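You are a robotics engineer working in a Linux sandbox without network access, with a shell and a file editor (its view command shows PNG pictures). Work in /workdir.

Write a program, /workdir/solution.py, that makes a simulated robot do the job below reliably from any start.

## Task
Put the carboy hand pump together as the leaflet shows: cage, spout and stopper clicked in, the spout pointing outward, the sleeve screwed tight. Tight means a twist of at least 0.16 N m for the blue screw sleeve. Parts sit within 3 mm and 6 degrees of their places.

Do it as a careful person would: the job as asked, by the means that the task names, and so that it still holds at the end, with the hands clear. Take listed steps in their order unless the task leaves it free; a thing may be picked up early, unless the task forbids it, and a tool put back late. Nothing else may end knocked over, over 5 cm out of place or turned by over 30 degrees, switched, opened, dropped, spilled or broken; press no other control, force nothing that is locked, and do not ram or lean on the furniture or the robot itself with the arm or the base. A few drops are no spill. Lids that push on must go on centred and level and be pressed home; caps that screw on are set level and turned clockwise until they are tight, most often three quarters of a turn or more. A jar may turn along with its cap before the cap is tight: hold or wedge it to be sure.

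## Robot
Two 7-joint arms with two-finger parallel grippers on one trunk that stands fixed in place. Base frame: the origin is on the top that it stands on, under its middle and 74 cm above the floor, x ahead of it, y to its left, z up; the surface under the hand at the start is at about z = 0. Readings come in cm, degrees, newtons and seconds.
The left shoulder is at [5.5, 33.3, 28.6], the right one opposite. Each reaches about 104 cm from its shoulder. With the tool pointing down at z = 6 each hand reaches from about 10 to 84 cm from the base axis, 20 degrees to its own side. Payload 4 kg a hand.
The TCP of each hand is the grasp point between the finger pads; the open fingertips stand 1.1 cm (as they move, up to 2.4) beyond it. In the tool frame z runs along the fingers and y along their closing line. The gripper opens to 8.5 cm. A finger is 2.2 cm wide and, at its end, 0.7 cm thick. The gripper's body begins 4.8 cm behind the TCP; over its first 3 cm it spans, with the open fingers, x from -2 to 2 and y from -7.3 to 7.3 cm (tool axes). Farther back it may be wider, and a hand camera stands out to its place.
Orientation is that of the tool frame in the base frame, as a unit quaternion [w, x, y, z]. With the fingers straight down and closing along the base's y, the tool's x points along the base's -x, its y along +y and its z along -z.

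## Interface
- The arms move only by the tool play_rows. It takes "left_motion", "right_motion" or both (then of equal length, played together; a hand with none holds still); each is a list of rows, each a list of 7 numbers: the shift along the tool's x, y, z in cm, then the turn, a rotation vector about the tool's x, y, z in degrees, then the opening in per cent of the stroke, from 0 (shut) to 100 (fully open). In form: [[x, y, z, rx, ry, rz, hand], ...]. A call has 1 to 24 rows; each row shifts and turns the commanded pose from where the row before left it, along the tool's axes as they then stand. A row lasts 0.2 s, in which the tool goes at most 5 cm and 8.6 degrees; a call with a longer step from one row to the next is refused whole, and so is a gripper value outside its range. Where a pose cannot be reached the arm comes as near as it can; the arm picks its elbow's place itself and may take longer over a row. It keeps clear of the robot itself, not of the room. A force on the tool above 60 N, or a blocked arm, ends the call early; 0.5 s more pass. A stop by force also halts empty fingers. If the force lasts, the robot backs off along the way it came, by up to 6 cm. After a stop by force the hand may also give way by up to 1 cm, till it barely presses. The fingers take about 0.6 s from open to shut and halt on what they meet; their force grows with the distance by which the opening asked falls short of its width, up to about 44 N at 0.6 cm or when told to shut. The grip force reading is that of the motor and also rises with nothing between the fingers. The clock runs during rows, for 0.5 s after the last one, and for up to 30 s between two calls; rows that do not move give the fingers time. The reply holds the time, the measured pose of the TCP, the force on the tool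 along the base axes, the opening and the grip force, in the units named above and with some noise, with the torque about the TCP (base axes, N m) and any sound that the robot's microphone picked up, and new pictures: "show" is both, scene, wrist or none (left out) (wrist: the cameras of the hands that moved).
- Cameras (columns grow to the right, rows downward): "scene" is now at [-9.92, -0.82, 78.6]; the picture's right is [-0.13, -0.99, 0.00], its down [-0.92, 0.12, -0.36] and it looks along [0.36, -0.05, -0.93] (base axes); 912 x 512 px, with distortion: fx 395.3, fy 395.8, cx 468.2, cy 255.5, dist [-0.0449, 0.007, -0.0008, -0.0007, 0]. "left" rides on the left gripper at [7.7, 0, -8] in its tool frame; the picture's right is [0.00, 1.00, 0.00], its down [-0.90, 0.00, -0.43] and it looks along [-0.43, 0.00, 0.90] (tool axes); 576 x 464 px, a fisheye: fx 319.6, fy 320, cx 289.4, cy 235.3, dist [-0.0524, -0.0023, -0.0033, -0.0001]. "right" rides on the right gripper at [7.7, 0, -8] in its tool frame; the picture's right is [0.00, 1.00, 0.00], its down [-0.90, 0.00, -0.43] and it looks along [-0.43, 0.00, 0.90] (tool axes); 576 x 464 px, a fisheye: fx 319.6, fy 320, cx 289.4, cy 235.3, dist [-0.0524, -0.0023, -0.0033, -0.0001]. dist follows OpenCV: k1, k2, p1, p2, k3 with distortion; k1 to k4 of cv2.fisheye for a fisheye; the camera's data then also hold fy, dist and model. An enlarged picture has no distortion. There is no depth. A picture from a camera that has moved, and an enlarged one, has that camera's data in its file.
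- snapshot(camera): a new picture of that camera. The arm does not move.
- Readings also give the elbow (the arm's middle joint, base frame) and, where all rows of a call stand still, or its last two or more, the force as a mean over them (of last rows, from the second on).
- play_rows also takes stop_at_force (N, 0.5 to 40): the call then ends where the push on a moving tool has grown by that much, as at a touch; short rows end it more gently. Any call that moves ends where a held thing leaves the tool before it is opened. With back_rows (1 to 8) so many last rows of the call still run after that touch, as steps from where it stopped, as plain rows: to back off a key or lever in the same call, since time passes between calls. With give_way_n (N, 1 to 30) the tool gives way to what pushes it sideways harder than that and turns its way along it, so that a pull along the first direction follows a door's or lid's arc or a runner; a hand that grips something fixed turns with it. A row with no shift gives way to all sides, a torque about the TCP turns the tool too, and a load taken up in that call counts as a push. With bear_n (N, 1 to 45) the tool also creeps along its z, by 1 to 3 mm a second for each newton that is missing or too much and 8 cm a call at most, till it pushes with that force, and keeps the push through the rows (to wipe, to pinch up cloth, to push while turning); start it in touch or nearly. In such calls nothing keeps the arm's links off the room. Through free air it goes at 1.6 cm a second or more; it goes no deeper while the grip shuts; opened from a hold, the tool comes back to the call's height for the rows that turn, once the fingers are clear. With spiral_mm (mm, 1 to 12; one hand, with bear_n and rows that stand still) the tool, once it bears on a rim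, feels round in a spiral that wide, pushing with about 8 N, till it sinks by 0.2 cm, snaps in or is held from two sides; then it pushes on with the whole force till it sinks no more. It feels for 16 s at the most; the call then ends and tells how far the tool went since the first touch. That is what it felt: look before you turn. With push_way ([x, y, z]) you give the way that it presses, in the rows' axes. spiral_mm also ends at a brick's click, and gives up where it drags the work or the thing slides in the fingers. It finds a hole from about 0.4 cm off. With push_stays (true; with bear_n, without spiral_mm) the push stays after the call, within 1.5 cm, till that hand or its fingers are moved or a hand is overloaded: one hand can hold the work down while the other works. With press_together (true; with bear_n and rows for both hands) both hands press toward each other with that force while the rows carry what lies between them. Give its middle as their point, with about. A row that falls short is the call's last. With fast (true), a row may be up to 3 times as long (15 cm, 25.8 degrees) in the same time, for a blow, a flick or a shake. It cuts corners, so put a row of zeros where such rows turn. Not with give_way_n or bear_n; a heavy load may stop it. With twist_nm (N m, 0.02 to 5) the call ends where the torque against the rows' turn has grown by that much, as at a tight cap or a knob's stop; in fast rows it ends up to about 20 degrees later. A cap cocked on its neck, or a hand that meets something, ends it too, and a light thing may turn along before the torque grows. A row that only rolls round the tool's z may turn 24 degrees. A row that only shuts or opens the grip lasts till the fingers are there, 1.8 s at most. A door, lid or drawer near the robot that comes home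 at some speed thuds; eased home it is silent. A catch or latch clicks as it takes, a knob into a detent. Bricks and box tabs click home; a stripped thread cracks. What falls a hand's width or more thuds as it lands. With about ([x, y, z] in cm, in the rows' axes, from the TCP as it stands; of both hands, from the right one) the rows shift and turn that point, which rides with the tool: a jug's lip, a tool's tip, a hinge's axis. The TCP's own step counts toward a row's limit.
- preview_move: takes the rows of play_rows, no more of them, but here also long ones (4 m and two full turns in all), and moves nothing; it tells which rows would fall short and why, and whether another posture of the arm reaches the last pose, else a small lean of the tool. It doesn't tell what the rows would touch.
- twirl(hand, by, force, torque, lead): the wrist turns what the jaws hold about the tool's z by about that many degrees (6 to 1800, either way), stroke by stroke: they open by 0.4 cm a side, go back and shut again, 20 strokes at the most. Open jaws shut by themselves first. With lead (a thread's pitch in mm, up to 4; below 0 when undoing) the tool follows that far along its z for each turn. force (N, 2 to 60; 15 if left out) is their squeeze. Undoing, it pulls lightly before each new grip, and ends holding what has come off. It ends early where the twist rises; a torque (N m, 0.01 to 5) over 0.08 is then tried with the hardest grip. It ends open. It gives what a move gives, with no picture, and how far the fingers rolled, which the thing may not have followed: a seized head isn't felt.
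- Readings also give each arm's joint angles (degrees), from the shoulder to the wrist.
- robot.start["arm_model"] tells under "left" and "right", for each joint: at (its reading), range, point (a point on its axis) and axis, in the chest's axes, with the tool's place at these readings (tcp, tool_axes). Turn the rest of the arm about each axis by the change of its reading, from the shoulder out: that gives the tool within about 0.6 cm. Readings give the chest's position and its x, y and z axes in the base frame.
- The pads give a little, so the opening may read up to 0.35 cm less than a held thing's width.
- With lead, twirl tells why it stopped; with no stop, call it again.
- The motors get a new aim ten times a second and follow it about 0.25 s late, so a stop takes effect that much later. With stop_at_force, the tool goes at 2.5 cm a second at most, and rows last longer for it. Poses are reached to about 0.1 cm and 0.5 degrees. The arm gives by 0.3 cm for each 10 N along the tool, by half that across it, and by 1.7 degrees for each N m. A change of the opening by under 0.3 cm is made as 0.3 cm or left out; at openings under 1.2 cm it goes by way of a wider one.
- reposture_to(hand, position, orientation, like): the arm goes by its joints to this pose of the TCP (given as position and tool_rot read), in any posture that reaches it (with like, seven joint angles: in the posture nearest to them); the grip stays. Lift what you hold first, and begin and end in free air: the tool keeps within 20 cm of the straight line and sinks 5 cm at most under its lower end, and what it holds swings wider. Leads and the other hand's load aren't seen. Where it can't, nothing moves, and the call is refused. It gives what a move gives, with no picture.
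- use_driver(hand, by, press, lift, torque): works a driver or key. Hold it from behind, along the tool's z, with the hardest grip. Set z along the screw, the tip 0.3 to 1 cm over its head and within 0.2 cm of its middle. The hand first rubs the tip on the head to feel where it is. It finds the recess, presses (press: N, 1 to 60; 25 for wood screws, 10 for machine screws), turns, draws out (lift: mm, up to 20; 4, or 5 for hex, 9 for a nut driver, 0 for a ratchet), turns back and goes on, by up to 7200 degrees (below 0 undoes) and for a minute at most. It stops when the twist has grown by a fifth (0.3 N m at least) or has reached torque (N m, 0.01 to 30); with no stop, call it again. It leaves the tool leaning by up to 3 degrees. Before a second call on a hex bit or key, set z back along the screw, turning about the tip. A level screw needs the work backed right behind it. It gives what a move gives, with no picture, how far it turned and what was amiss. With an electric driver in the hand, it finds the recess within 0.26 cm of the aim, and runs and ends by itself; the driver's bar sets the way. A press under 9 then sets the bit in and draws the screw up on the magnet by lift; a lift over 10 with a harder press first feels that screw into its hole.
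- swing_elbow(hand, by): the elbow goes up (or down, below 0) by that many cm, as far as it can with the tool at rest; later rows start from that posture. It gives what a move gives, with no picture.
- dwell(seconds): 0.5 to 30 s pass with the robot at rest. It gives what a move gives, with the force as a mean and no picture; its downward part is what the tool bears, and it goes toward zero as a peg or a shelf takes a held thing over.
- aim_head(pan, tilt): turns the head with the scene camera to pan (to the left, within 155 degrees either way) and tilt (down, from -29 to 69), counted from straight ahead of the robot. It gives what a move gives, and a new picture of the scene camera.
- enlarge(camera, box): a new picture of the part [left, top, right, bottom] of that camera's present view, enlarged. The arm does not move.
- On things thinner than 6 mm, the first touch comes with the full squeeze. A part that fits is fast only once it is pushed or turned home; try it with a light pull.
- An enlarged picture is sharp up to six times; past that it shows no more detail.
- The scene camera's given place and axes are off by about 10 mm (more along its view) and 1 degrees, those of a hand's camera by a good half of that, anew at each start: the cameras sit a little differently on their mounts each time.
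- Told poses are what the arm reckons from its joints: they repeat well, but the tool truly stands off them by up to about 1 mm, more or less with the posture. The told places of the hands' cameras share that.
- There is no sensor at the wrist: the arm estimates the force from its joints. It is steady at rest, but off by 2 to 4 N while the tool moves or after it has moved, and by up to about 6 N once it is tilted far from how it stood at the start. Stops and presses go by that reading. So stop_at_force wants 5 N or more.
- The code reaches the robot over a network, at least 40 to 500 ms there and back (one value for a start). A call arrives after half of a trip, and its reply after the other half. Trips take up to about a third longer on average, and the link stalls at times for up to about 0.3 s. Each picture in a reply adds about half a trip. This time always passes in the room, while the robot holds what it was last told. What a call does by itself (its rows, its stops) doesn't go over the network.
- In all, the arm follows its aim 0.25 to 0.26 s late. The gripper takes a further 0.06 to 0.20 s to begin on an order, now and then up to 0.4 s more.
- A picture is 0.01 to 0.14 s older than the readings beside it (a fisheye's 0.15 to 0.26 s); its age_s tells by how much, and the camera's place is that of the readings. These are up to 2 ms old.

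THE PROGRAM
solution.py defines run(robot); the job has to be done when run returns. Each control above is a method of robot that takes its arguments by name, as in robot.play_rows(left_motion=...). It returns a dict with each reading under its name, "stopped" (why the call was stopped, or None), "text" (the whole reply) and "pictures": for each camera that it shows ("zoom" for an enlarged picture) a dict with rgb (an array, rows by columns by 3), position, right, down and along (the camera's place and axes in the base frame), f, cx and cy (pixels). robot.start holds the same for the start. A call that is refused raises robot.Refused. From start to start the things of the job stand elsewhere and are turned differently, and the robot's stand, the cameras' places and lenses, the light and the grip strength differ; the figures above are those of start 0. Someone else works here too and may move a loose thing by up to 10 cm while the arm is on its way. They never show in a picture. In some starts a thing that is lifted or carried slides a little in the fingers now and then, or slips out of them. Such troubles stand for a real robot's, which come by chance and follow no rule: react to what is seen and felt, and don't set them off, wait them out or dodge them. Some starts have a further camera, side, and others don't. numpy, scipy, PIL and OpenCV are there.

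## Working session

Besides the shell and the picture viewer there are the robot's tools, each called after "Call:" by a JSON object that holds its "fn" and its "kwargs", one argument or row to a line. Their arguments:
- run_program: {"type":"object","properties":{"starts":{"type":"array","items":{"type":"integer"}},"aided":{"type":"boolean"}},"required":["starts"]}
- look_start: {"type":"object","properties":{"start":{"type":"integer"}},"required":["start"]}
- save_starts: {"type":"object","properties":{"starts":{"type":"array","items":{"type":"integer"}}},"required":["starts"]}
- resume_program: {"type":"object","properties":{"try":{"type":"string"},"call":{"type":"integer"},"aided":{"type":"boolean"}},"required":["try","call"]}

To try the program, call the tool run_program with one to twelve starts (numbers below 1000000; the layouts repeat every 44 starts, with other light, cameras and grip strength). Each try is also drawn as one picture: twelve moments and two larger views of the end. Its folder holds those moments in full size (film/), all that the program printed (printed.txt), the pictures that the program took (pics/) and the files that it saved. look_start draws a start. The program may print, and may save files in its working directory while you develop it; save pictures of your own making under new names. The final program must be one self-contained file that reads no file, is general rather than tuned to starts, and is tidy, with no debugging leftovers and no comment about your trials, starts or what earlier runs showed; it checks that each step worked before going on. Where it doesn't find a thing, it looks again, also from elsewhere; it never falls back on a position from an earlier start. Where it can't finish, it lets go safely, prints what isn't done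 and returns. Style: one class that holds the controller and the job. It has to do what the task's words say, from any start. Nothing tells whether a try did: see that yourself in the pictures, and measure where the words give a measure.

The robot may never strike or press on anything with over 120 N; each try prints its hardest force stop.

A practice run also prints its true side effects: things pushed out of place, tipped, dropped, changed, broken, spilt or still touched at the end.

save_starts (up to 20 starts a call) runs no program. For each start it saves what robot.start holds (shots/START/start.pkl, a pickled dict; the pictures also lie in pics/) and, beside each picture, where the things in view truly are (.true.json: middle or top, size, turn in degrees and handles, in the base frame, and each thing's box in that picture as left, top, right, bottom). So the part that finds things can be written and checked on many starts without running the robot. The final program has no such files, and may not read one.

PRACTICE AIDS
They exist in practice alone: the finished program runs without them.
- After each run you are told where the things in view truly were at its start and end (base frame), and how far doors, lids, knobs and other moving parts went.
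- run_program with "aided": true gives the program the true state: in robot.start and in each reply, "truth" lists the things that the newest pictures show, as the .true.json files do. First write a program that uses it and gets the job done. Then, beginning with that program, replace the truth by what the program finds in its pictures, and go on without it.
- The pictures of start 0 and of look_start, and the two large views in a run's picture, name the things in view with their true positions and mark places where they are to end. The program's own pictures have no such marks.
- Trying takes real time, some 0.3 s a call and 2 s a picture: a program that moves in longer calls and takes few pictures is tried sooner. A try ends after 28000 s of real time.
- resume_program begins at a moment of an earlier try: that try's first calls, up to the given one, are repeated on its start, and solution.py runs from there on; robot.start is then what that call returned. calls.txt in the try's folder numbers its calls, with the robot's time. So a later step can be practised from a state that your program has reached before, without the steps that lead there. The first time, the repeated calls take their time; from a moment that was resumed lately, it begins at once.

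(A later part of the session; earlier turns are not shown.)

```bash
cd /workdir; cat src/f_job.py
```

```text
    # Planning

    def picks(self, name, fitting=True):
        """The ways to take a part up, the best first. After setbacks their order is shaken up."""
        found, pose, luck = [], self.poses[name], np.random.default_rng(self.setbacks)
        for hand in OTHER:
            obstacles = np.r_[self.obstacles([name]), self.parked(OTHER[hand])]
            for grip in grips(name, fitting):
                poses = [twin @ grip.pose for twin in twins(name, pose)]
                hover = max(4, self.surface(name)[:, 2].max() - max(each[2, 3] for each in poses) + 4.9)
                for spare in (1.3, .6):
                    stance = self.stance(hand, poses, [grip.width + spare, grip.width + .2], obstacles, hover)
                    if stance:
                        cost = grip.drawback + stance.cost + 2 * (1.3 - spare) + luck.random() * self.setbacks / 2
                        found.append(Record(cost=cost, hand=hand, grip=grip, stance=stance, opening=grip.width + spare))
                        break
        return sorted(found, key=lambda pick: pick.cost)

    def steadied(self, name):
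        """Whether the work at this part's seat needs the other hand."""
        return name in ('spout', 'stopper') or name == 'sleeve' and name in self.fitted

    def workplace(self, hand, name, body, least=.12):
        """The other hand's stance, if it is needed, and what is then in this hand's way; None if there is no room."""
        obstacles = self.obstacles([name], body=body)
        if not self.steadied(name):
            return None, np.r_[obstacles, self.parked(OTHER[hand])]
        poses, width = steadying(name)
        column = limb(*carry(body, [(PARTS[name].seat[0, 3], 0, z) for z in (20, 40)]), 6.5)
        hold = self.stance(OTHER[hand], [body @ pose for pose in poses], [width + 1.6],
                           np.r_[obstacles, self.parked(hand), column], 6, along=True, least=least)
        return hold and (hold, np.r_[obstacles, self.arm_at(OTHER[hand], hold.joints, 3, hold.pose) + [0, 0, 0, .4]])

    def placing(self, hand, name, grip, body, obstacles, least=.12):
        """The stance in which the hand has this grip on the part in its seat; None if there is none."""
        seats = twins(name, body @ self.fitted.get(name, PARTS[name].seat))
        return self.stance(hand, [seat @ grip.pose for seat in seats], [grip.width + .9, grip.width + .1], obstacles,
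                           min(PARTS[name].entry + 3, 6 if name in self.fitted else np.inf),
                           roll=grip.roll, least=least)

    def pump_goals(self, name):
        """Poses in which the pump may stand for the work on this part, each with the trouble of bringing it there."""
        body = self.poses['body']
        yield 0, body
        if not self.steadied(name):
            return
        around, pump = self.obstacles(['body']), spheres(self.surface('body', np.eye(4))[::7], .3)
        around = around[(norm(around[:, :2] - body[:2, 3], axis=1) < 27) & (around[:, 2] < 20)]
        steps = [np.r_[x, y, 0, 0, 0, turn] for x, y, turn in grid([-8, -4, 0, 4], [-8, -4, 0, 4, 8], range(-165, 166, 15))]
        for trouble, step in sorted(((1 + abs(step[5]) / 180 + norm(step[:2]) / 3, step) for step in steps),
                                    key=lambda entry: entry[0])[1:]:
            if self.on_table(nudge(body, step)[:3, 3]) and all(
                    sphere_gap(np.c_[carry(nudge(body, step * share), pump[:, :3]), pump[:, 3]], around) > .5
                    for share in (1, .75, .5, .25)):
                yield trouble, nudge(body, step)

    def plan(self, name, options, reluctance=1):
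        """The best of these hands and grips for work at the part's seat, and where the pump has to stand for it."""
        best = None
        for trouble, body in self.pump_goals(name) if options else ():
            if best and trouble * reluctance + options[0].cost >= best.cost:
                break
            for hand in OTHER:
                own = [option for option in options if option.hand == hand]
                place = own and self.workplace(hand, name, body)
                for option in own if place else ():
                    cost = trouble * reluctance + option.cost + (place[0].cost if place[0] else 0)
                    if best and cost >= best.cost:
                        break
                    stance = self.placing(hand, name, option.grip, body, place[1])
                    if stance and (best is None or cost + stance.cost < best.cost):
                        best = Record(cost=cost + stance.cost, option=option, hand=hand, stance=stance, hold=place[0],
                                      body=body if trouble else None)
        return best

    def arrange(self, name, options):
        """Plans work at the part's seat and brings the pump to where that needs it; None if there is no way."""
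        for reluctance in (1, 4, 10, 30):
            plan = self.plan(name, options(), reluctance)
            if plan is None or plan.body is None:
                return plan
            self.move_pump(plan.body)
        raise Setback('the pump does not come to stand right')

    def arrange_empty(self, name, some_grips):
        """The plan for work on a part that is in its seat, with one of these grips."""
        options = sorted((Record(cost=grip.drawback, hand=hand, grip=grip) for grip in some_grips for hand in OTHER),
                         key=lambda option: option.cost)
        plan = self.arrange(name, lambda: options)
        if plan is None:
            raise Setback(f'no hand can get at the {name}')
        return plan

    def free_spots(self, name, near):
        """Resting poses for the part at free places, first the upright ones and the near ones."""
        if name == 'spout' and self.stand is not None:
            yield self.stand
        obstacles, size = self.obstacles([name]), np.ptp(SKINS[name], axis=0).max() / 2
        obstacles, spots = obstacles[obstacles[:, 2] < 12], []
        for place in sorted(grid(np.arange(18, 76, 2.), np.arange(-50, 51, 2.)), key=lambda spot: norm(spot - near)):
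            gap = (norm(obstacles[:, :2] - place[:2], axis=1) - obstacles[:, 3]).min()
            if (gap > size + 3 and all(norm(place - spot) > 7 for spot in spots)
                    and all(self.on_table(place + offset) for offset in grid([-5, 5], [-5, 5]))):
                spots.append(place)
        for place in spots[:10] if name != 'spout' else ():
            yield from (pose for pose in self.guesses(name, place) if lean_of(pose) < 1)
        for place in spots[:10]:
            yield from [pose for pose in self.guesses(name, place) if 60 < lean_of(pose) < 120][::2]

    def within_reach(self, name, pose):
        """Whether the part could be seated, or else stood upright, with one grip if it rested in this pose."""
        now, self.poses[name] = self.poses[name], pose
        picks = self.picks(name)
        handy = lean_of(pose) > 45 and any(lean_of(pick.grip.pose) > 130 for pick in picks) or self.plan(name, picks)
        self.poses[name] = now
        return bool(handy)

    # Handling parts

    def pick(self, name, way):
        hand, grip, stance = way.hand, way.grip, way.stance
        self.park(OTHER[hand])
        self.set_jaws(hand, way.opening)
        self.travel(hand, stance.above, stance.hover)
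        self.look_at(hand, name)
        twin = twins(name, self.poses[name])[stance.index]
        target, hover = twin @ grip.pose, stance.hover[2, 3] - stance.pose[2, 3]
        change = difference(stance.pose, target)
        if norm(change[:3]) > .6 or norm(change[3:]) > 8:
            raise Setback(f'the {name} has moved')
        self.ease(hand, raised(target, hover))
        self.ease(hand, target)
        self.set_jaws(hand, 0)
        del self.poses[name]
        if abs(self.width(hand) - grip.width) > .35:
            raise Setback(f'the fingers missed the {name}')
        pose = inverse(self.tcp(hand)) @ twin
        pose[1, 3] = inverse(grip.pose)[1, 3]
        self.held[hand] = Record(name=name, pose=pose, width=grip.width)
        self.glide(hand, raised(self.tcp(hand), hover), 1)
        self.check_hold(hand)

    def see_load(self, hand):
        """Sees how the held part sits in the fingers; tells whether it is there."""
        load, tcp = self.held[hand], self.tcp(hand)
        pose = tcp @ load.pose
        fit = self.fit_held(self.zoom(hand, carry(pose, SKINS[load.name]), .9), load.name, pose)
        if fit:
            load.pose = inverse(tcp) @ fit.pose
        return fit is not None and abs(self.width(hand) - load.width) < .45

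    def check_hold(self, hand):
        if not self.see_load(hand):
            raise Setback(f'the {self.held[hand].name} has slipped')

    def fit_held(self, view, name, pose):
        """The fit of a part between the fingers: as it was gripped or, if that matches less well, slid down."""
        def best_of(steps, axes, slack):
            return max((fit_edges(view, SHAPES[name], shift(*axes[:3, :3] @ step) @ pose, [*slack, .3, .5, .3], axes,
                                  reach=.12) for step in steps), key=lambda each: each.score)

        fit = best_of(grid([0, -.15, .15], 0), view.tcp, [.15, .1, .05])
        strayed = norm(difference(pose, fit.pose)[:3]) > .18
        if strayed or fit.quality < .88:
            downward = view.tcp @ spin(y=np.degrees(np.arctan2(-view.tcp[2, 0], -view.tcp[2, 2])))
            slid = best_of(grid(0, 0, np.arange(.3, 2.2, .3)), downward, [.06, .1, .2])
            if (slid.score - fit.score) / (abs(fit.score) + 2) > (-.1 if strayed else .18):
                fit = slid
        return fit if fit.quality > .45 else None

    def let_go(self, hand, height, along=False):
        """Opens the fingers a little and draws the hand back."""
        self.set_jaws(hand, self.width(hand) + 1)
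        self.held[hand] = None
        self.glide(hand, self.tcp(hand) @ shift(z=-height) if along else raised(self.tcp(hand), height), 1.5)

    def put_down(self, hand, goal):
        """Sets the held part down in this resting pose, if the hand can; tells whether it did."""
        name, width = self.held[hand].name, self.width(hand)
        stance = self.stance(hand, [twin @ inverse(self.held[hand].pose) for twin in twins(name, goal)],
                             [width + 1, width + .1], np.r_[self.obstacles(), self.parked(OTHER[hand])], 5)
        if stance is None:
            return False
        self.travel(hand, stance.above, stance.hover)
        self.see_load(hand)
        target = twins(name, goal)[stance.index] @ inverse(self.held[hand].pose)
        self.ease(hand, raised(target, 5))
        self.feel_down(hand, target, .05)
        self.let_go(hand, 7)
        self.poses[name] = goal
        self.look_at(hand, name, unsure=True)
        return True

    def relay(self, name):
        """Moves the part to a pose from which it can be seated, or at least turns it further upright."""
        lean, picks = lean_of(self.poses[name]), self.picks(name, False)
        clutter = {hand: np.r_[self.obstacles([name]), self.parked(OTHER[hand])] for hand in OTHER}
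        for goal in self.free_spots(name, self.poses[name][:3, 3]) if picks else ():
            way = next((pick for pick in picks if self.stance(
                pick.hand, [twin @ pick.grip.pose for twin in twins(name, goal)], [pick.grip.width + 1],
                clutter[pick.hand], 5, least=.15)), None)
            if way and (lean_of(goal) < lean - 45 or self.within_reach(name, goal)):
                self.pick(name, way)
                if not self.put_down(way.hand, goal):
                    raise Setback(f'the {name} cannot be set down as planned')
                return
        raise Setback(f'there is no way to take the {name}')

    def approach_pump(self, hand, stance):
        """Takes a hand to where it can go into this stance, and makes sure that the pump still stands there."""
        self.travel(hand, stance.above, stance.hover)
        before = self.poses['body']
        change = self.look_at(hand, 'body')
        if norm(change[:3]) > 1 or abs(change[5]) > 10:
            raise Setback('the body has moved')
        return self.poses['body'] @ inverse(before) @ stance.pose

    def steady(self, hand, name, stance):
        """Pinches the pump so that it stays put while the other hand works."""
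        poses, width = steadying(name)
        self.set_jaws(hand, width + 1.6)
        self.approach_pump(hand, stance)
        target = self.poses['body'] @ poses[stance.index]
        self.ease(hand, target @ shift(z=-5))
        self.ease(hand, target)
        self.set_jaws(hand, 0)
        if abs(self.width(hand) - width) > .35:
            raise Setback('the steadying hand missed its hold')

    def take_stand(self, name, plan, opening):
        """Brings both hands to where the plan for a seated part has them; gives the working hand's target."""
        before = self.poses['body']
        if plan.hold:
            self.park(plan.hand)
            self.steady(OTHER[plan.hand], name, plan.hold)
        else:
            self.park(OTHER[plan.hand])
        self.set_jaws(plan.hand, opening)
        self.approach_pump(plan.hand, plan.stance)
        return self.poses['body'] @ inverse(before) @ plan.stance.pose

    def press(self, hand, limit):
        """Pushes down harder and harder till something snaps in; tells whether it did."""
        snaps = self.snaps
        for force in range(12, limit + 1, 6):
            self.bear_down(hand, force)
            if self.snaps > snaps:
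                break
        self.rise(hand, .03 * force)
        return self.snaps > snaps

    def press_with_tips(self, name):
        """Presses a part home with shut fingertips; tells whether it snapped in."""
        plan = self.arrange_empty(name, presses(name))
        hand, target = plan.hand, self.take_stand(name, plan, 5)
        self.set_jaws(hand, 0)
        self.ease(hand, raised(target, 2.5))
        snaps = self.snaps
        self.feel_down(hand, target, 1.2)
        self.press(hand, 48)
        self.rise(hand, 5)
        self.set_jaws(hand, 5)
        if plan.hold:
            self.let_go(OTHER[hand], 6, along=True)
        return self.snaps > snaps

    def carry_to_pump(self, hand):
        """Brings the held part above its seat; gives the stance, and that of the other hand if it is needed."""
        load = self.held[hand]
        for _ in range(3):
            place = self.workplace(hand, load.name, self.poses['body'], 0)
            stance = place and self.placing(hand, load.name, grip_at(inverse(load.pose), load.width),
                                            self.poses['body'], place[1], 0)
            if stance is None:
                break
            self.travel(hand, stance.above, stance.hover)
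            change = self.look_at(hand, 'body')
            if norm(change[:3]) < .8 and abs(change[5]) < 8:
                return stance, place[0]
        raise Setback(f'the {load.name} cannot be brought to its seat')

    def peek(self, hand):
        """Looks at the pump from a little to the side, so that no part of it hides behind another."""
        here, gap = self.tcp(hand), self.gauge(hand)
        sides = [(gap(joints).min(), side) for side in (3.5, -3.5)
                 for joints in [self.posture_near(hand, here @ shift(y=side), self.joints(hand))] if joints is not None]
        room, side = max(sides, default=(0, 0))
        if room > .8:
            self.ease(hand, here @ shift(y=side))
        change = self.look_at(hand, 'body')
        if norm(change[:3]) > 1.2 or abs(change[5]) > 12:
            raise Setback('the body has moved')

    def insert(self, hand, stance):
        """Lines the held part up with its seat by sight and lowers it in, feeling for the hole if it catches."""
        load = self.held[hand]
        spec = PARTS[load.name]
        for attempt in range(3):
            self.peek(hand)
            seat = twins(load.name, self.poses['body'] @ spec.seat)[stance.index]
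            self.ease(hand, raised(seat @ inverse(load.pose), spec.entry + 2.5))
            self.check_hold(hand)
            target = seat @ inverse(load.pose)
            self.ease(hand, raised(target, spec.entry + .9))
            touched = self.feel_down(hand, target, .6)
            if attempt and self.tcp(hand)[2, 3] - target[2, 3] > spec.slack:
                self.bear_down(hand, 9, np.zeros((2, 6)), spiral_mm=2 + attempt)
            if touched and self.tcp(hand)[2, 3] - target[2, 3] < spec.slack and self.width(hand) > load.width - .45:
                return
            self.glide(hand, raised(target, spec.entry + 3), .5)
        raise Setback(f'the {load.name} does not go in')

    def inspect(self, hand, name):
        """The fit of a part on the pump; its error tells how far it is from where it should be, in the body's axes."""
        self.peek(hand)
        body = self.poses['body']
        seat = body @ self.fitted[name]
        view = self.zoom(hand, carry(seat, SKINS[name]), 1.2)
        others = [solid for each, pose in {'body': np.eye(4), **self.fitted}.items() if each != name
                  for solid in placed(body @ pose, SHAPES[each])]
        slack = [.05, .05, .5, 2, 2, 10 if name == 'spout' else .1]
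        fit = max((fit_edges(view, SHAPES[name], raised(seat, height), slack, others=others)
                   for height in (0, .35, .7)), key=lambda each: each.quality)
        fit.share = colour_share(view, name, fit.pose, others)
        fit.error = difference(self.fitted[name], inverse(body) @ fit.pose)
        return fit

    def confirm(self, hand, name):
        """Makes sure that a part is seen in its seat. One that sits askew or lies elsewhere counts as loose again."""
        fit = self.inspect(hand, name)
        askew = fit.error[2] > PARTS[name].slack + .15 or norm(fit.error[3:5]) > 6
        if self.clicked[name] or fit.share > .4 and not (askew and fit.quality > .7):
            return
        if fit.share > .4:
            self.poses[name] = fit.pose
        else:
            self.survey([name])
        if name in self.poses:
            del self.fitted[name]
            raise Setback(f'the {name} is not in its seat')

    # Turning the sleeve and the pump

    def close_on_sleeve(self, hand):
        self.set_jaws(hand, 0)
        if abs(self.width(hand) - PARTS['sleeve'].width) > .35:
            raise Setback('the fingers missed the sleeve')

    def take_sleeve(self, angle):
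        """Grips the sleeve so as to roll it clockwise by this angle or a part of it; gives the hand and that roll."""
        pump = spheres(self.surface('body'), .03)
        poses = [twin @ SLEEVE_GRIP.pose for twin in twins('sleeve', self.poses['body'] @ self.fitted['sleeve'])]
        poses = [pose for pose in poses if gripper_gap(pose, 7.6, pump, 0) > .5]
        for roll in angle * np.array([1, .6, .3]):
            choice = self.handiest(poses, 7.6, ['body'], 6, roll=roll, least=.5)
            if choice:
                hand, stance = choice
                self.park(OTHER[hand])
                self.set_jaws(hand, 7.6)
                target = self.approach_pump(hand, stance)
                self.ease(hand, raised(target, 5))
                self.ease(hand, target)
                self.close_on_sleeve(hand)
                return hand, roll
        raise Setback('no hand can turn the sleeve')

    @staticmethod
    def rolls(angle, step=20):
        """Rows that roll the tool by this angle: clockwise from above, when it points down."""
        count = int(abs(angle) / step) + 1
        return np.tile([0, 0, 0, 0, 0, angle / count], (count, 1))

    def run_down(self, angle):
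        """Notes that the sleeve went on by this angle."""
        self.fitted['sleeve'] = shift(z=max(SLEEVE_HOME, self.fitted['sleeve'][2, 3] - angle / 360 * THREAD_PITCH))

    def run_sleeve(self):
        """One long stroke of the sleeve with one hand; tells whether the body has begun to turn along."""
        hand, roll = self.take_sleeve(270)
        self.bear_down(hand, 7, self.rolls(roll))
        self.let_go(hand, 6)
        followed = wrap(-self.look_at(hand, 'body', unsure=True)[5] - roll / 2) + roll / 2
        self.run_down(roll - followed)
        return followed > 20 and self.fitted['sleeve'][2, 3] < SLEEVE_HOME + .5

    def move_pump(self, goal):
        """Lifts the pump a little by its sleeve and sets it down in this pose."""
        for _ in range(6):
            step = difference(self.poses['body'], goal)
            if norm(step[:3]) < .8 and abs(step[5]) < 5:
                return
            hand, roll = self.take_sleeve(-np.clip(step[5], -170, 170))
            grip = inverse(self.tcp(hand)) @ self.poses['body']
            target = nudge(self.tcp(hand), np.r_[step[:2], 0, 0, 0, -roll])
            self.rise(hand, .6)
            self.glide(hand, raised(target, .6), 1, stop_at_force=15)
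            self.feel_down(hand, raised(self.tcp(hand), -.6), 0)
            self.poses['body'] = standing(self.tcp(hand) @ grip)
            self.let_go(hand, 6)
            self.look_at(hand, 'body', unsure=True)
        raise Setback('the pump does not come along')

    def wind_up(self, hand):
        """One stroke against the steadying hand, which gauges the twist; tells whether the sleeve came tight."""
        other, loads, turned = OTHER[hand], [], 0
        across = self.poses['body'][:3, 1]
        self.close_on_sleeve(hand)
        self.rise(hand, -.12)
        idle = self.force(other) @ across
        while turned < TIGHTENING_STROKE:
            step = 8 if loads and loads[-1] < 1.5 else 3
            self.play(hand, self.rolls(step))
            turned += step
            loads.append(self.force(other) @ across - idle)
            if loads[-1] > TIGHT_PUSH:
                break
        self.set_jaws(hand, 7.6)
        self.run_down(turned)
        if loads[-1] <= TIGHT_PUSH:
            self.play(hand, self.rolls(-turned))
            self.rise(hand, .12)
        return loads[-1] > TIGHT_PUSH

    def screw_sleeve(self):
        """Runs the sleeve down till the body turns along, then tightens it against the other hand."""
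        any(self.run_sleeve() for _ in range(8))
        plan = self.arrange_empty('sleeve', [SLEEVE_GRIP])
        hand, target = plan.hand, self.take_stand('sleeve', plan, 7.6)
        self.ease(hand, raised(target, 5))
        self.ease(hand, target)
        tight = any(self.wind_up(hand) for _ in range(40))
        self.rise(hand, 6)
        self.let_go(OTHER[hand], 6, along=True)
        self.fitted['sleeve'] = shift(z=SLEEVE_HOME)
        if not tight or self.inspect(hand, 'sleeve').error[2] > .3:
            raise Setback('the sleeve does not screw home')
        self.tight = True

    # The job

    def fetch(self, name):
        """Takes the part up in a grip that it can be seated with; gives the hand."""
        if self.setbacks or name == 'stopper' or lean_of(self.poses[name]) > 10:
            self.study(name)
        for _ in range(4):
            plan = self.arrange(name, lambda: self.picks(name))
            if plan:
                self.pick(name, plan.option)
                return plan.hand
            self.relay(name)
        raise Setback(f'the {name} cannot be taken up')

    def fit(self, name):
        """Takes a part to its seat and leaves it there."""
        spec, hand = PARTS[name], self.fetch(name)
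        stance, hold = self.carry_to_pump(hand)
        if hold:
            self.steady(OTHER[hand], name, hold)
        snaps = self.snaps
        self.insert(hand, stance)
        if hold and self.snaps == snaps and lean_of(self.tcp(hand)) > 145:
            self.press(hand, 36)
        self.let_go(hand, max(4, np.ptp(SKINS[name][:, 2]) - spec.heights[0] + 2))
        self.fitted[name] = spec.seat
        self.clicked[name] = self.snaps > snaps
        if hold:
            self.let_go(OTHER[hand], 6, along=True)
        self.confirm(hand, name)

    def find_missing(self, needed):
        """If the place of a needed part is not known, looks for all parts whose places are not known."""
        known = {*self.poses, *self.fitted, *(load.name for load in self.held.values() if load)}
        if not known.issuperset(needed):
            self.survey([name for name in PARTS if name not in known])

    def step(self, name):
        """Does what is still to do for one part."""
        if self.setbacks in (2, 5):
            self.survey([each for each in PARTS if each not in self.fitted])
        self.find_missing(['body', name])
        if 'body' not in self.poses or name not in self.poses and name not in self.fitted:
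            raise Setback('it or the body is not to be seen')
        if name not in self.fitted:
            self.fit(name)
        if name == 'sleeve':
            self.screw_sleeve()
        if PARTS[name].clicks and not self.clicked[name]:
            self.clicked[name] = self.press_with_tips(name)
            if not self.clicked[name]:
                raise Setback('it does not click in')

    def free_hands(self):
        """Sets down whatever the hands hold, opens them and lifts them clear."""
        for hand in sorted(OTHER, key=lambda each: self.held[each] is not None):
            load = self.held[hand]
            if load and self.width(hand) > .5:
                self.rise(hand, max(0, 15 - carry(self.tcp(hand) @ load.pose, SKINS[load.name])[:, 2].min()))
                place = self.tcp(hand)[:3, 3] * [1, 1, 0]
                self.find_missing(['body'])
                self.park(OTHER[hand])
                if not any(self.put_down(hand, goal) for goal in self.free_spots(load.name, place)):
                    self.glide(hand, raised(self.tcp(hand), 3 - self.tcp(hand)[2, 3]), .4, stop_at_force=6)
                    self.let_go(hand, 14)
            elif self.tcp(hand)[2, 3] < 17:
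                self.set_jaws(hand, max(self.opening[hand], self.width(hand) + 1))
                self.glide(hand, self.tcp(hand) @ shift(z=-3), 1, stop_at_force=15)
                self.rise(hand, max(0, 17 - self.tcp(hand)[2, 3]))
            self.held[hand] = None
            self.set_jaws(hand, max(self.opening[hand], 4))

    def persist(self, what, action, tries):
        """Does the action, starting afresh after each setback; tells whether it got done."""
        for self.setbacks in range(tries):
            try:
                action()
                return True
            except TROUBLES as trouble:
                print(f'{what}: {trouble}')
            try:
                self.free_hands()
            except TROUBLES as trouble:
                print(f'{what}: {trouble}')
        return False

    def get_ready(self):
        """Lifts the hands over the leaflet, finds the body and calibrates both cameras on it."""
        for hand in OTHER:
            if self.top is None:
                self.rise(hand, max(0, 35 - self.tcp(hand)[2, 3]))
        self.survey(['body'])
        if 'body' not in self.poses or self.leaflet is None:
            raise Setback('the body or the leaflet is not to be seen')
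        for hand in OTHER:
            if hand not in self.calibrated:
                self.calibrate(hand)
        self.find_missing(PARTS)

    def work(self):
        todo = list(ORDER)
        if self.persist('looking round', self.get_ready, 4):
            while todo and self.persist(todo[0], lambda: self.step(todo[0]), 8):
                todo.pop(0)
        self.persist('drawing back', lambda: [self.park(hand) for hand in OTHER], 2)
        print(f'Not done: {", ".join(todo)}.' if todo else 'The pump is put together.')


def run(robot):
    PumpFitter(robot).work()
```

```bash
cd /workdir; cat src/e_class.py
```

```text
class Setback(Exception):
    """A step did not work out as it should."""


TROUBLES = Setback, ArithmeticError, LookupError, ValueError, cv2.error


class PumpFitter:
    """The controller of both arms, and the job."""

    def __init__(self, robot):
        self.robot, self.state = robot, robot.start
        self.arms = {hand: unfold_arm(self.state['arm_model'][hand], self.state['chest position']) for hand in OTHER}
        self.opening = {hand: STROKE for hand in OTHER}
        self.mount = {hand: np.zeros(6) for hand in OTHER}
        self.held = {hand: None for hand in OTHER}
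        self.rest = {hand: self.best_posture(hand, shift(28, self.side(hand) * 33, 36) @ tool(self.side(hand) * 130))
                     for hand in OTHER}
        self.lens, self.gains, self.calibrated = {}, {}, set()
        self.poses, self.fitted, self.clicked = {}, {}, {}
        self.leaflet, self.trays, self.stand, self.top = None, [], None, None
        self.snaps, self.setbacks, self.tight = 0, 0, False

    # Readings and single calls

    def call(self, control, **arguments):
        try:
            reply = getattr(self.robot, control)(**arguments)
        except self.robot.Refused as refusal:
            raise Setback(f'{control} was refused: {refusal}') from refusal
        if 'left_position' in reply:
            self.state = reply
        self.snaps += sum('snap' in line for line in reply['text'].split('\n') if line.startswith('heard'))
        return reply

    @staticmethod
    def side(hand):
        return 1 if hand == 'left' else -1

    def tcp(self, hand):
        w, x, y, z = self.state[f'{hand}_tool_rot']
        pose = shift(*self.state[f'{hand}_position'])
        pose[:3, :3] = Rotation.from_quat([x, y, z, w]).as_matrix()
        return pose

    def joints(self, hand):
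        return np.array(self.state[f'{hand}_joint angles'])

    def width(self, hand):
        return self.state[f'{hand}_gripper_width']

    def force(self, hand):
        return np.array(self.state[f'{hand}_ft_force'])

    def play(self, hand, steps, **options):
        """Plays rows with the present opening; tells why they were stopped, if they were."""
        rows = [[*map(float, step), 100 * self.opening[hand] / STROKE] for step in steps]
        for first in range(0, len(rows), 24):
            stopped = self.call('play_rows', **{f'{hand}_motion': rows[first:first + 24]}, **options)['stopped']
            if stopped:
                return stopped
        return None

    def set_jaws(self, hand, opening):
        self.opening[hand] = float(min(opening, STROKE))
        self.play(hand, np.zeros((2, 6)))

    def glide(self, hand, target, step=2., **options):
        """Takes the tool straight to the target."""
        way = inverse(self.tcp(hand)) @ target
        turn = Rotation.from_matrix(way[:3, :3]).as_rotvec(degrees=True)
        count = int(max(norm(way[:3, 3]) / step, norm(turn) / 6)) + 1
        return self.play(hand, [np.r_[way[:3, 3] @ spin(*turn * row / count)[:3, :3], turn] / count
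                                for row in range(count)], **options)

    def ease(self, hand, target):
        """Glides to a target that should be reached without touching anything."""
        if self.glide(hand, target, .6, stop_at_force=10) or norm(difference(self.tcp(hand), target)[:3]) > .5:
            raise Setback(f'the {hand} hand did not get through')

    def feel_down(self, hand, target, beyond):
        """Lowers the tool gently to the target and on by that much at most; tells whether it touched."""
        height = self.tcp(hand)[2, 3] - target[2, 3]
        if height > 2 and self.glide(hand, raised(target, 1.2), max(.2, height / 24), stop_at_force=6):
            return True
        return bool(self.glide(hand, raised(target, -beyond), .15, stop_at_force=6))

    def rise(self, hand, height):
        self.glide(hand, raised(self.tcp(hand), height))

    def bear_down(self, hand, force, steps=np.zeros((5, 6)), **options):
        return self.play(hand, steps, bear_n=force, push_way=(-self.tcp(hand)[2, :3]).tolist(), **options)

    # What stands in the way

    def floor(self, pose):
        """Height of the surface under a pose."""
        return TRAY_FLOOR * any((abs(carry(inverse(tray), pose[:3, 3])[:2]) < TRAY).all() for tray in self.trays)

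    def pump(self):
        """The body and the parts fitted so far, in the body's frame."""
        return SHAPES['body'] + [solid for name, seat in self.fitted.items() for solid in placed(seat, SHAPES[name])]

    def fixtures(self):
        """The stands of the spout and the stopper."""
        return [] if self.stand is None else placed(self.stand, SPOUT_STAND)

    def solids(self, name):
        return self.pump() if name == 'body' else SHAPES[name]

    def surface(self, name, pose=None):
        """Points all over a loose part, or over the pump as far as it is built."""
        extra = [carry(seat, SKINS[each]) for each, seat in self.fitted.items() if name == 'body']
        return carry(self.poses[name] if pose is None else pose, np.vstack([SKINS[name], *extra]))

    def obstacles(self, without=(), **moved):
        """Everything but the arms, as spheres."""
        found = [limb(np.zeros(3), np.array([0, 0, 80]), 5)]
        found += [limb(arm.shoulder * [1, 1, 0], arm.shoulder, 5.5) for arm in self.arms.values()]
        found += [spheres(self.surface(name, pose), .03)
                  for name, pose in {**self.poses, **moved}.items() if name not in without]
        found += [spheres(carry(tray, frame_points(TRAY[0] - .2, TRAY[1] - .2, 1.0)), .35) for tray in self.trays]
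        if self.leaflet is not None:
            board = grid(0, np.arange(-20, 21, 2), np.arange(0, 27, 1.6))
            found.append(spheres(carry(self.leaflet, board + board[:, 2:] * [LEAFLET_SLOPE, 0, 0] + [.5, 0, 0]), 1.8))
        if self.stand is not None:
            found.append(spheres(skin(self.fixtures(), .35), .05))
        return np.vstack(found)

    def arm_at(self, hand, joints, width=STROKE, pose=None):
        """A whole arm in this posture, as spheres; pose is the exact place of its tool."""
        tcp, elbow = forward(self.arms[hand], joints)
        tcp = tcp if pose is None else pose
        return np.r_[arm_spheres(self.arms[hand], tcp, elbow) + [0, 0, 0, 1], gripper_spheres(tcp, width)]

    def arm_now(self, hand):
        return self.arm_at(hand, self.joints(hand), self.width(hand))

    def room(self, hand, tcp, elbow, width, obstacles):
        """The narrowest gaps that the gripper and the links of this arm leave to the obstacles."""
        floor = 28 if self.top is None else self.floor(tcp) - .1
        links = sphere_gap(arm_spheres(self.arms[hand], tcp, elbow), obstacles[obstacles[:, 2] > 12])
        return np.array([gripper_gap(tcp, width, obstacles, floor), links - .5])

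    # Moving through free air

    def best_posture(self, hand, pose):
        joints, strain = postures(self.arms[hand], [pose])
        return joints[0, strain[0].argmin()]

    def posture_near(self, hand, pose, like):
        """The posture for this pose that is nearest to the given one; None if it is out of reach."""
        joints, strain = postures(self.arms[hand], [pose])
        change = np.where(np.isfinite(strain[0]), norm(joints[0] - like, axis=1), np.inf)
        return joints[0, change.argmin()] if np.isfinite(change.min()) else None

    def stance(self, hand, poses, widths, obstacles, hover, along=False, roll=0, least=.1):
        """The best of these tool poses that the hand can go into from hover above; None if none will do.

        With along, it goes in along the tool's z instead; with roll, the wrist must be able to turn on by that much.
        """
        def back(pose, distance):
            return pose @ shift(z=-distance) if along else raised(pose, distance)

        arm, best = self.arms[hand], None
        indices = [index for index, pose in enumerate(poses) if pose[2, 2] < -.42 and abs(pose[2, 1]) < .2]
        if not indices:
            return None
        joints, strain = postures(arm, [poses[index] for index in indices])
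        above, strain_above = postures(arm, [back(poses[index], hover) for index in indices])
        costs = strain + strain_above / 2 + ramp(abs(above - joints).max(2), 20, 45) * 3
        costs[(abs(above - joints).max(2) > 45) | (abs(joints[..., 6] + roll * arm.signs[6]) > 166)] = np.inf
        for row in np.argsort(costs.min(1)):
            column, pose = costs[row].argmin(), poses[indices[row]]
            if costs[row, column] >= (best.cost if best else np.inf):
                break
            elbow, gap = forward(arm, joints[row, column])[1], np.inf
            others = [back(pose, hover / share) for share in (4, 2, 1)]
            others += [pose @ spin(z=angle) for angle in np.linspace(roll, 0, int(abs(roll) / 25 + .99), False)]
            for tcp, width in [(pose, width) for width in widths] + [(other, widths[0]) for other in others]:
                gap = min(gap, *self.room(hand, tcp, elbow, width, obstacles))
                if gap < least:
                    break
            cost = costs[row, column] + 1.5 * ramp(gap, least + .5, least)
            if gap >= least and (best is None or cost < best.cost):
                best = Record(cost=cost, index=indices[row], pose=pose, joints=joints[row, column],
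                              hover=back(pose, hover), above=above[row, column])
        return best

    def handiest(self, poses, width, without=(), hover=1, **needs):
        """The hand that gets into one of these tool poses most easily, and its stance; None if neither does."""
        obstacles, options = self.obstacles(without), []
        for hand in OTHER:
            stance = self.stance(hand, poses, [width], np.r_[obstacles, self.parked(OTHER[hand])], hover, **needs)
            if stance:
                options.append((stance.cost + norm(self.tcp(hand)[:3, 3] - stance.pose[:3, 3]) / 40, hand, stance))
        return min(options)[1:] if options else None

    def gauge(self, hand):
        """A function that tells how much room the gripper, the links and the load would have in a posture."""
        obstacles = np.r_[self.obstacles(), self.arm_now(OTHER[hand])]
        load = self.held[hand] and carry(self.held[hand].pose, skin(SHAPES[self.held[hand].name], 1))

        def gap(joints):
            tcp, elbow = forward(self.arms[hand], joints)
            gaps = self.room(hand, tcp, elbow, self.width(hand), obstacles)
            if load is None:
                return np.r_[gaps, 3]
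            carried = spheres(carry(tcp, load), .2)
            near = norm(obstacles[:, :3] - carried[0, :3], axis=1) < 18
            return np.r_[gaps, min(sphere_gap(carried, obstacles[near]), carried[:, 2].min() - TRAY_FLOOR)]

        return gap

    def route(self, hand, goal):
        """Postures by way of which the arm gets to the goal posture in free air; None if there are none."""
        arm, start, gap = self.arms[hand], self.joints(hand), self.gauge(hand)
        ends = [forward(arm, joints)[0] for joints in (start, goal)]
        tight = [gap(joints) - .2 for joints in (start, goal)]

        def roomy(joints):
            away = [norm(forward(arm, joints)[0][:3, 3] - end[:3, 3]) * np.array([.1, 0, .1]) for end in ends]
            return (gap(joints) > np.minimum(np.add(tight, away).min(0), 1.3)).all()

        def free(first, second):
            count = int(np.abs(second - first) @ [1, 1, .8, .8, .5, .5, .2] / 2.5) + 2
            shares = np.random.default_rng(0).permutation(np.arange(1, count)) / count
            return all(roomy(first + share * (second - first)) for share in shares)

        options = [[]]
        for height in (4, 8, 14, 22, 30):
            level = min(end[2, 3] for end in ends) + height
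            options.append([self.posture_near(hand, raised(end, level - end[2, 3]), like)
                            for end, like in zip(ends, (start, goal)) if level > end[2, 3] + 1])
        options += [[*vias[:1], self.rest[hand], *vias[1:]] for vias in options[1:4]]
        scatter = np.random.default_rng(1).normal(size=(150, 7)) * [15, 15, 10, 20, 25, 25, 50]
        options += [[np.clip((start + goal) / 2 + offset, *(arm.limits + [8, -8]).T)] for offset in scatter]
        for vias in options:
            path = [start, *(via for via in vias if via is not None), goal]
            if all(free(*leg) for leg in zip(path, path[1:])):
                return path
        return None

    def travel(self, hand, goal, pose=None):
        """Takes the arm to the goal posture in short hops; pose is the exact place of the tool there."""
        arm, path = self.arms[hand], self.route(hand, goal)
        if path is None:
            raise Setback(f'no free way for the {hand} arm')
        hops = []
        for first, second in zip(path, path[1:]):
            distance = norm(difference(forward(arm, first)[0], forward(arm, second)[0])[:3])
            count = int(max(distance / 16, (abs(second - first) / [30, 30, 40, 30, 50, 40, 70]).max())) + 1
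            hops += list(np.linspace(first, second, count + 1)[1:])
        for joints in hops:
            target = pose if joints is hops[-1] and pose is not None else forward(arm, joints)[0]
            x, y, z, w = Rotation.from_matrix(target[:3, :3]).as_quat().tolist()
            reply = self.call('reposture_to', hand=hand, position=target[:3, 3].tolist(), orientation=[w, x, y, z],
                              like=joints.tolist())
            if reply['stopped']:
                raise Setback(f'the {hand} arm was stopped: {reply["stopped"]}')

    def park(self, hand):
        if abs(self.joints(hand) - self.rest[hand]).max() > 12:
            self.travel(hand, self.rest[hand])

    def parked(self, hand):
        return self.arm_at(hand, self.rest[hand])

    # Seeing

    def view(self, hand, picture):
        told = shift(*picture['position'])
        told[:3, :3] = Rotation.from_matrix(np.transpose([picture[k] for k in ('right', 'down', 'along')])).as_matrix()
        if hand not in self.gains:
            self.gains[hand] = white_balance(picture['rgb'])
        grippers = [(self.tcp(each), self.width(each)) for each in OTHER
                    if norm(self.tcp(each)[:3, 3] - self.tcp(hand)[:3, 3]) < 22]
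        return Record(rgb=np.float32(picture['rgb'] * self.gains[hand]), hand=hand, tcp=self.tcp(hand),
                      width=self.width(hand), told=told, eye=told @ nudge(np.eye(4), self.mount[hand]),
                      focal=np.array([picture['f'], picture.get('fy', picture['f'])]),
                      centre=np.array([picture['cx'], picture['cy']]), dist=picture.get('dist'), grippers=grippers)

    def snapshot(self, hand):
        view = self.lens[hand] = self.view(hand, self.call('snapshot', camera=hand)['pictures'][hand])
        lit = cv2.erode(np.uint8(cv2.blur(view.rgb.max(2), (5, 5)) > 14), np.ones((7, 7), np.uint8))
        view.valid = np.float32(lit * ~finger_mask(view))
        view.maps = colour_maps(view)
        return view

    def zoom(self, hand, points, margin):
        """An enlarged view of these points, with a margin round them."""
        lens = self.lens[hand]
        eye = self.tcp(hand) @ inverse(lens.tcp) @ lens.told @ nudge(np.eye(4), self.mount[hand])
        size = np.array(lens.rgb.shape[1::-1])
        pixels = np.clip(project(lens, points, eye), 0, size)
        half = np.ptp(pixels, axis=0).max() / 2 + margin * lens.focal[0] / norm(points.mean(0) - eye[:3, 3])
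        half = int(np.clip(half, 48, size.min() / 2 - 30))
        middle = np.int32(np.clip((pixels.min(0) + pixels.max(0)) / 2, half, size - half))
        reply = self.call('enlarge', camera=hand, box=[*(middle - half).tolist(), *(middle + half).tolist()])
        return self.view(hand, reply['pictures']['zoom'])

    def loads(self):
        """The solids of whatever the hands hold."""
        return [solid for hand, load in self.held.items() if load
                for solid in placed(self.tcp(hand) @ load.pose, SHAPES[load.name])]

    def recognise(self, view, name, guesses, reach):
        """The best fit of the part near one of the guessed poses; None if the view does not show it."""
        solids, maps, others = self.solids(name), colour_maps(view, 4), self.loads()
        others += self.fixtures() if name in ('spout', 'stopper') else []
        blind = .5 * np.float32(finger_mask(view, 4) | (silhouette(view, others, 4) > 0))
        evidence = [np.maximum(image, blind) for image in maps[PARTS[name].colour]]
        if name == 'body' and self.fitted:
            evidence = [np.max([image, *evidence, *maps['red'], *maps['pale']], 0) for image in maps['white']]
        matches = sorted((match_colour(view, evidence, solids, guess, reach) for guess in guesses),
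                         key=lambda match: -match[1])
        leans = [round(lean_of(match[0]) / 10) for match in matches]
        matches = [match_colour(view, evidence, solids, match[0], 1) for rank, match in enumerate(matches)
                   if rank < 4 or leans.index(leans[rank]) == rank]
        if len(guesses) == 1:
            matches.append((guesses[0], *match_colour(view, evidence, solids, guesses[0], .2)[1:]))
        fits = []
        for pose, _, share in matches:
            if share < .15 and len(guesses) > 1:
                continue
            turn = 10 if name in ('body', 'spout') or abs(pose[2, 2]) < .99 else .1
            lift = .05 if name in ('body', 'spout') else .12
            slack = [1, 1, lift, .2, .2, turn] if view.hand in self.calibrated else [1, 1, 1, 2, 2, turn]
            fit = fit_edges(view, solids, pose, slack, others=others)
            fit.share, fit.merit = share, fit.score * (1 + max(share, 0)) * (.65 if lean_of(pose) > 135 else 1)
            if fit.quality > (.5 if share > .15 else .72):
                fits.append(fit)
        return max(fits, key=lambda fit: fit.merit, default=None)

    def guesses(self, name, place):
        """All the ways in which the part may rest with its middle at this place."""
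        spot = shift(place[0], place[1])
        return [raised(spot @ rest, self.floor(spot)) for rest in resting_poses(name)]

    def look_at(self, hand, name, unsure=False):
        """Looks at a part where it was last seen and notes its pose; tells how far off that is."""
        pose = self.poses[name]
        points = self.surface(name)
        middle = carry(pose, SKINS[name]).mean(0)
        view = self.zoom(hand, points[norm(points[:, :2] - middle[:2], axis=1) < 7], 1.5)
        fit = self.recognise(view, name, [pose], 3.5)
        if unsure or fit is None or fit.quality < .72:
            again = self.recognise(view, name, self.guesses(name, middle), 5.5)
            fit = max(filter(None, (fit, again)), key=lambda each: each.merit, default=None)
        if fit:
            self.note_pose(name, fit.pose)
        else:
            del self.poses[name]
            self.search([self.snapshot(hand)], [name])
        if name not in self.poses:
            raise Setback(f'the {name} is not where it was')
        return difference(pose, self.poses[name])

    def study(self, name):
        """Takes a close look at a loose part from a slant, to be sure of how it rests."""
        middle = shift(*self.surface(name).mean(0))
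        poses = [middle @ tool(heading, 15) @ shift(-1, 0, -10) for heading in range(0, 360, 30)]
        choice = self.handiest(poses, STROKE, least=1.5)
        if choice:
            hand, stance = choice
            self.park(OTHER[hand])
            self.travel(hand, stance.joints, stance.pose)
            self.look_at(hand, name, unsure=True)

    def note_pose(self, name, pose):
        if name == 'spout' and lean_of(pose) < 10:
            self.stand = pose
        if name == 'stopper' and lean_of(pose) < 10 and self.stand is not None:
            step = difference(pose, self.stand @ STOPPER_RING)
            pose = raised(pose, step[2]) if norm(step[:2]) < .8 else pose
        self.poses[name] = pose

    def find_furniture(self, views):
        """Finds the leaflet and the trays, and where the table is bare."""
        def evidence(images, height):
            return from_above(views, [2 * image - 1 for image in images], height)

        wood = [view.maps['wood'] for view in views]
        paper = [view.maps['neutral'] * ramp(view.maps['light'] / np.median(view.maps['light'][tone > .5]), 1.05, 1.3)
                 if (tone > .5).any() else tone for view, tone in zip(views, wood)]
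        across, depth, beside = np.arange(-20, 20.5), 3 * LEAFLET_SLOPE, evidence(wood, 3)
        pose, score = match_outline(
            [(from_above(views, wood, 0), grid([-1, -2], across)), (-beside, grid(depth, across)),
             (evidence(paper, 1), grid(LEAFLET_SLOPE, across)), (beside, grid(depth + np.arange(-1, 3), [22, 23])),
             (beside, grid(depth + np.arange(-1, 3), [-22, -23]))], range(0, 360, 3))
        self.leaflet = pose if score > .55 else self.leaflet
        if self.leaflet is not None:
            board = grid(0, np.linspace(-21.5, 21.5, 12), np.linspace(.3, 27, 8))
            board = carry(self.leaflet, board + board[:, 2:] * [LEAFLET_SLOPE, 0, 0])
            for view in views:
                cv2.fillConvexPoly(view.valid, cv2.convexHull(np.int32(project(view, board))), 0)
        inner, outer, self.trays = -evidence(wood, .8), evidence(wood, .8), []
        top = np.uint8(evidence(wood, 0) > .3)
        for _ in range(2):
            pose, score = match_outline(
                [(inner, np.vstack([frame_points(TRAY[0] - band, TRAY[1] - band) for band in (.5, 1.5)])),
                 (outer, np.vstack([frame_points(TRAY[0] + band, TRAY[1] + band) for band in (.5, 1.5)]))],
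                range(0, 180, 2))
            if score > .4:
                self.trays.append(pose)
                within = (abs(carry(inverse(pose), TABLE)[..., :2]) < TRAY).all(2)
                inner[within], top[within] = -1, 1
        top = cv2.morphologyEx(top, cv2.MORPH_OPEN, np.ones((7, 7), np.uint8))
        self.top = cv2.morphologyEx(top, cv2.MORPH_CLOSE, np.ones((25, 25), np.uint8))

    def on_table(self, place):
        cell = np.int32(2 * (place[:2] - TABLE[0, 0, :2]))
        return (cell >= 0).all() and (cell < self.top.shape).all() and self.top[tuple(cell)]

    def patches(self, view, colour):
        """The patches of this colour that the view shows on the table: their places and sizes."""
        found = []
        for image in view.maps[colour]:
            mask = cv2.morphologyEx(np.uint8(image > .5), cv2.MORPH_CLOSE, np.ones((3, 3), np.uint8))
            count, labels, boxes, middles = cv2.connectedComponentsWithStats(mask)
            for label in range(1, count):
                place = on_level(view, middles[label], 1.5 if colour == 'red' else 3.5)
                scale = norm(place - view.eye[:3, 3]) / view.focal[0]
                area, size = boxes[label, 4] * scale ** 2, boxes[label, 2:4].max() * scale
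                if not (.7 if colour == 'red' else 3) < area < 130 or size > 18 or not self.on_table(place):
                    continue
                patch = labels == label
                near, far = (cv2.dilate(np.uint8(patch), np.ones((span, span), np.uint8)) for span in (3, 7))
                grey = view.maps['light'] * view.maps['neutral']
                stands_out = colour != 'white' or grey[patch].mean() > 1.22 * np.percentile(grey[far > near], 70)
                if stands_out and view.valid[patch].mean() > .6 and area > size * .6 * (colour == 'white'):
                    found.append(Record(view=view, place=place, size=size))
        return found

    def search(self, views, names):
        """Looks for these parts among the coloured patches of the views, and notes those that it finds."""
        for colour in ('blue', 'pale', 'white', 'red'):
            wanted, found = [name for name in names if PARTS[name].colour == colour], []
            seen = [self.surface(name) for name in self.poses if name == 'body' or PARTS[name].colour == colour]
            for patch in sorted((patch for view in views if wanted for patch in self.patches(view, colour)),
                                key=lambda patch: norm(patch.place - patch.view.eye[:3, 3]) - patch.size):
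                if any(norm(each - patch.place, axis=1).min() < min(2.2, 14 - patch.size) for each in seen):
                    continue
                close = self.zoom(patch.view.hand, patch.place[None], patch.size / 2 + 3)
                for name in wanted:
                    fit = self.recognise(close, name, self.guesses(name, patch.place), 7)
                    if fit and fit.quality > .62 and fit.share > .3 and self.on_table(fit.pose[:3, 3]):
                        found.append((fit, name))
                        seen.append(self.surface(name, fit.pose))
            for fit, name in sorted(found, key=lambda entry: -entry[0].quality * (1 + entry[0].share)):
                points = self.surface(name, fit.pose)
                if name not in self.poses and all(cdist(points, self.surface(each)).min(1).mean() > 1
                                                  for each in self.poses):
                    self.note_pose(name, fit.pose)

    def go_and_look(self, hand, x, y, height=36):
        """Takes a hand to an overview with its camera aimed about at (x, y) and gives its picture."""
        poses = [shift(x, y, height) @ tool(heading) @ shift(6) for heading in range(0, 360, 15)]
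        joints, strain = postures(self.arms[hand], poses)
        strain += np.array([abs(wrap(heading)) / 45 for heading in range(0, 360, 15)])[:, None]
        row, column = np.unravel_index(strain.argmin(), strain.shape)
        if not np.isfinite(strain[row, column]):
            raise Setback(f'the {hand} hand cannot look there')
        self.travel(hand, joints[row, column], poses[row])
        return self.snapshot(hand)

    def survey(self, names):
        """Finds the furniture and these parts, from more places if need be."""
        for name in names:
            self.poses.pop(name, None)
        views = []
        for hand in sorted(OTHER, key=lambda hand: self.side(hand) * self.tcp(hand)[1, 3]):
            views.append(self.go_and_look(hand, 34, self.side(hand) * 19))
        self.find_furniture(views)
        self.search(views, names)
        for hand, x, y in (('right', 60, -8), ('left', 60, 12), ('right', 36, -40), ('left', 36, 40),
                           ('right', 28, -2), ('left', 28, 2), ('right', 60, -35), ('left', 60, 35)):
            missing = [name for name in names if name not in self.poses]
            if not missing and self.leaflet is not None:
                return
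            try:
                self.park(OTHER[hand])
                views.append(self.go_and_look(hand, x, y))
            except Setback:
                continue
            self.find_furniture(views)
            self.search(views[-1:], missing)

    def calibrate(self, hand):
        """Works out how the hand's camera truly sits, from several views of the body."""
        self.park(OTHER[hand])
        fits, headings, agreed = [], [], False
        obstacles = np.r_[self.obstacles(), self.parked(OTHER[hand])]
        for distance, pitch, aside in ((22, 0, 7), (13, 0, -5), (11, 0, 0), (12, -30, 0), (12, 25, 0)):
            options = [heading for heading in range(0, 360, 15)
                       if len(headings) != 2 or abs(wrap(heading - headings[1])) > 110]
            middle = shift(*self.poses['body'][:2, 3], 4)
            stance = self.stance(hand, [middle @ tool(heading, pitch) @ shift(0, aside, -distance)
                                        for heading in options], [STROKE], obstacles, 1, least=1.5)
            if stance is None:
                continue
            headings.append(options[stance.index])
            self.travel(hand, stance.joints, stance.pose)
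            fit = self.recognise(self.zoom(hand, self.surface('body'), 2.5), 'body', [self.poses['body']], 5)
            if fit and fit.quality > .65:
                fits.append(fit_edges(fit.view, self.pump(), fit.pose, [1, 1, 1, 2, 2, 5], reach=.15))
                self.mount[hand], self.poses['body'], agreed = adjust_mount(fits, self.poses['body'])
        if len(fits) < 3 or not agreed:
            self.mount[hand] = np.zeros(6)
            raise Setback('the views of the body do not agree')
        self.calibrated.add(hand)
```

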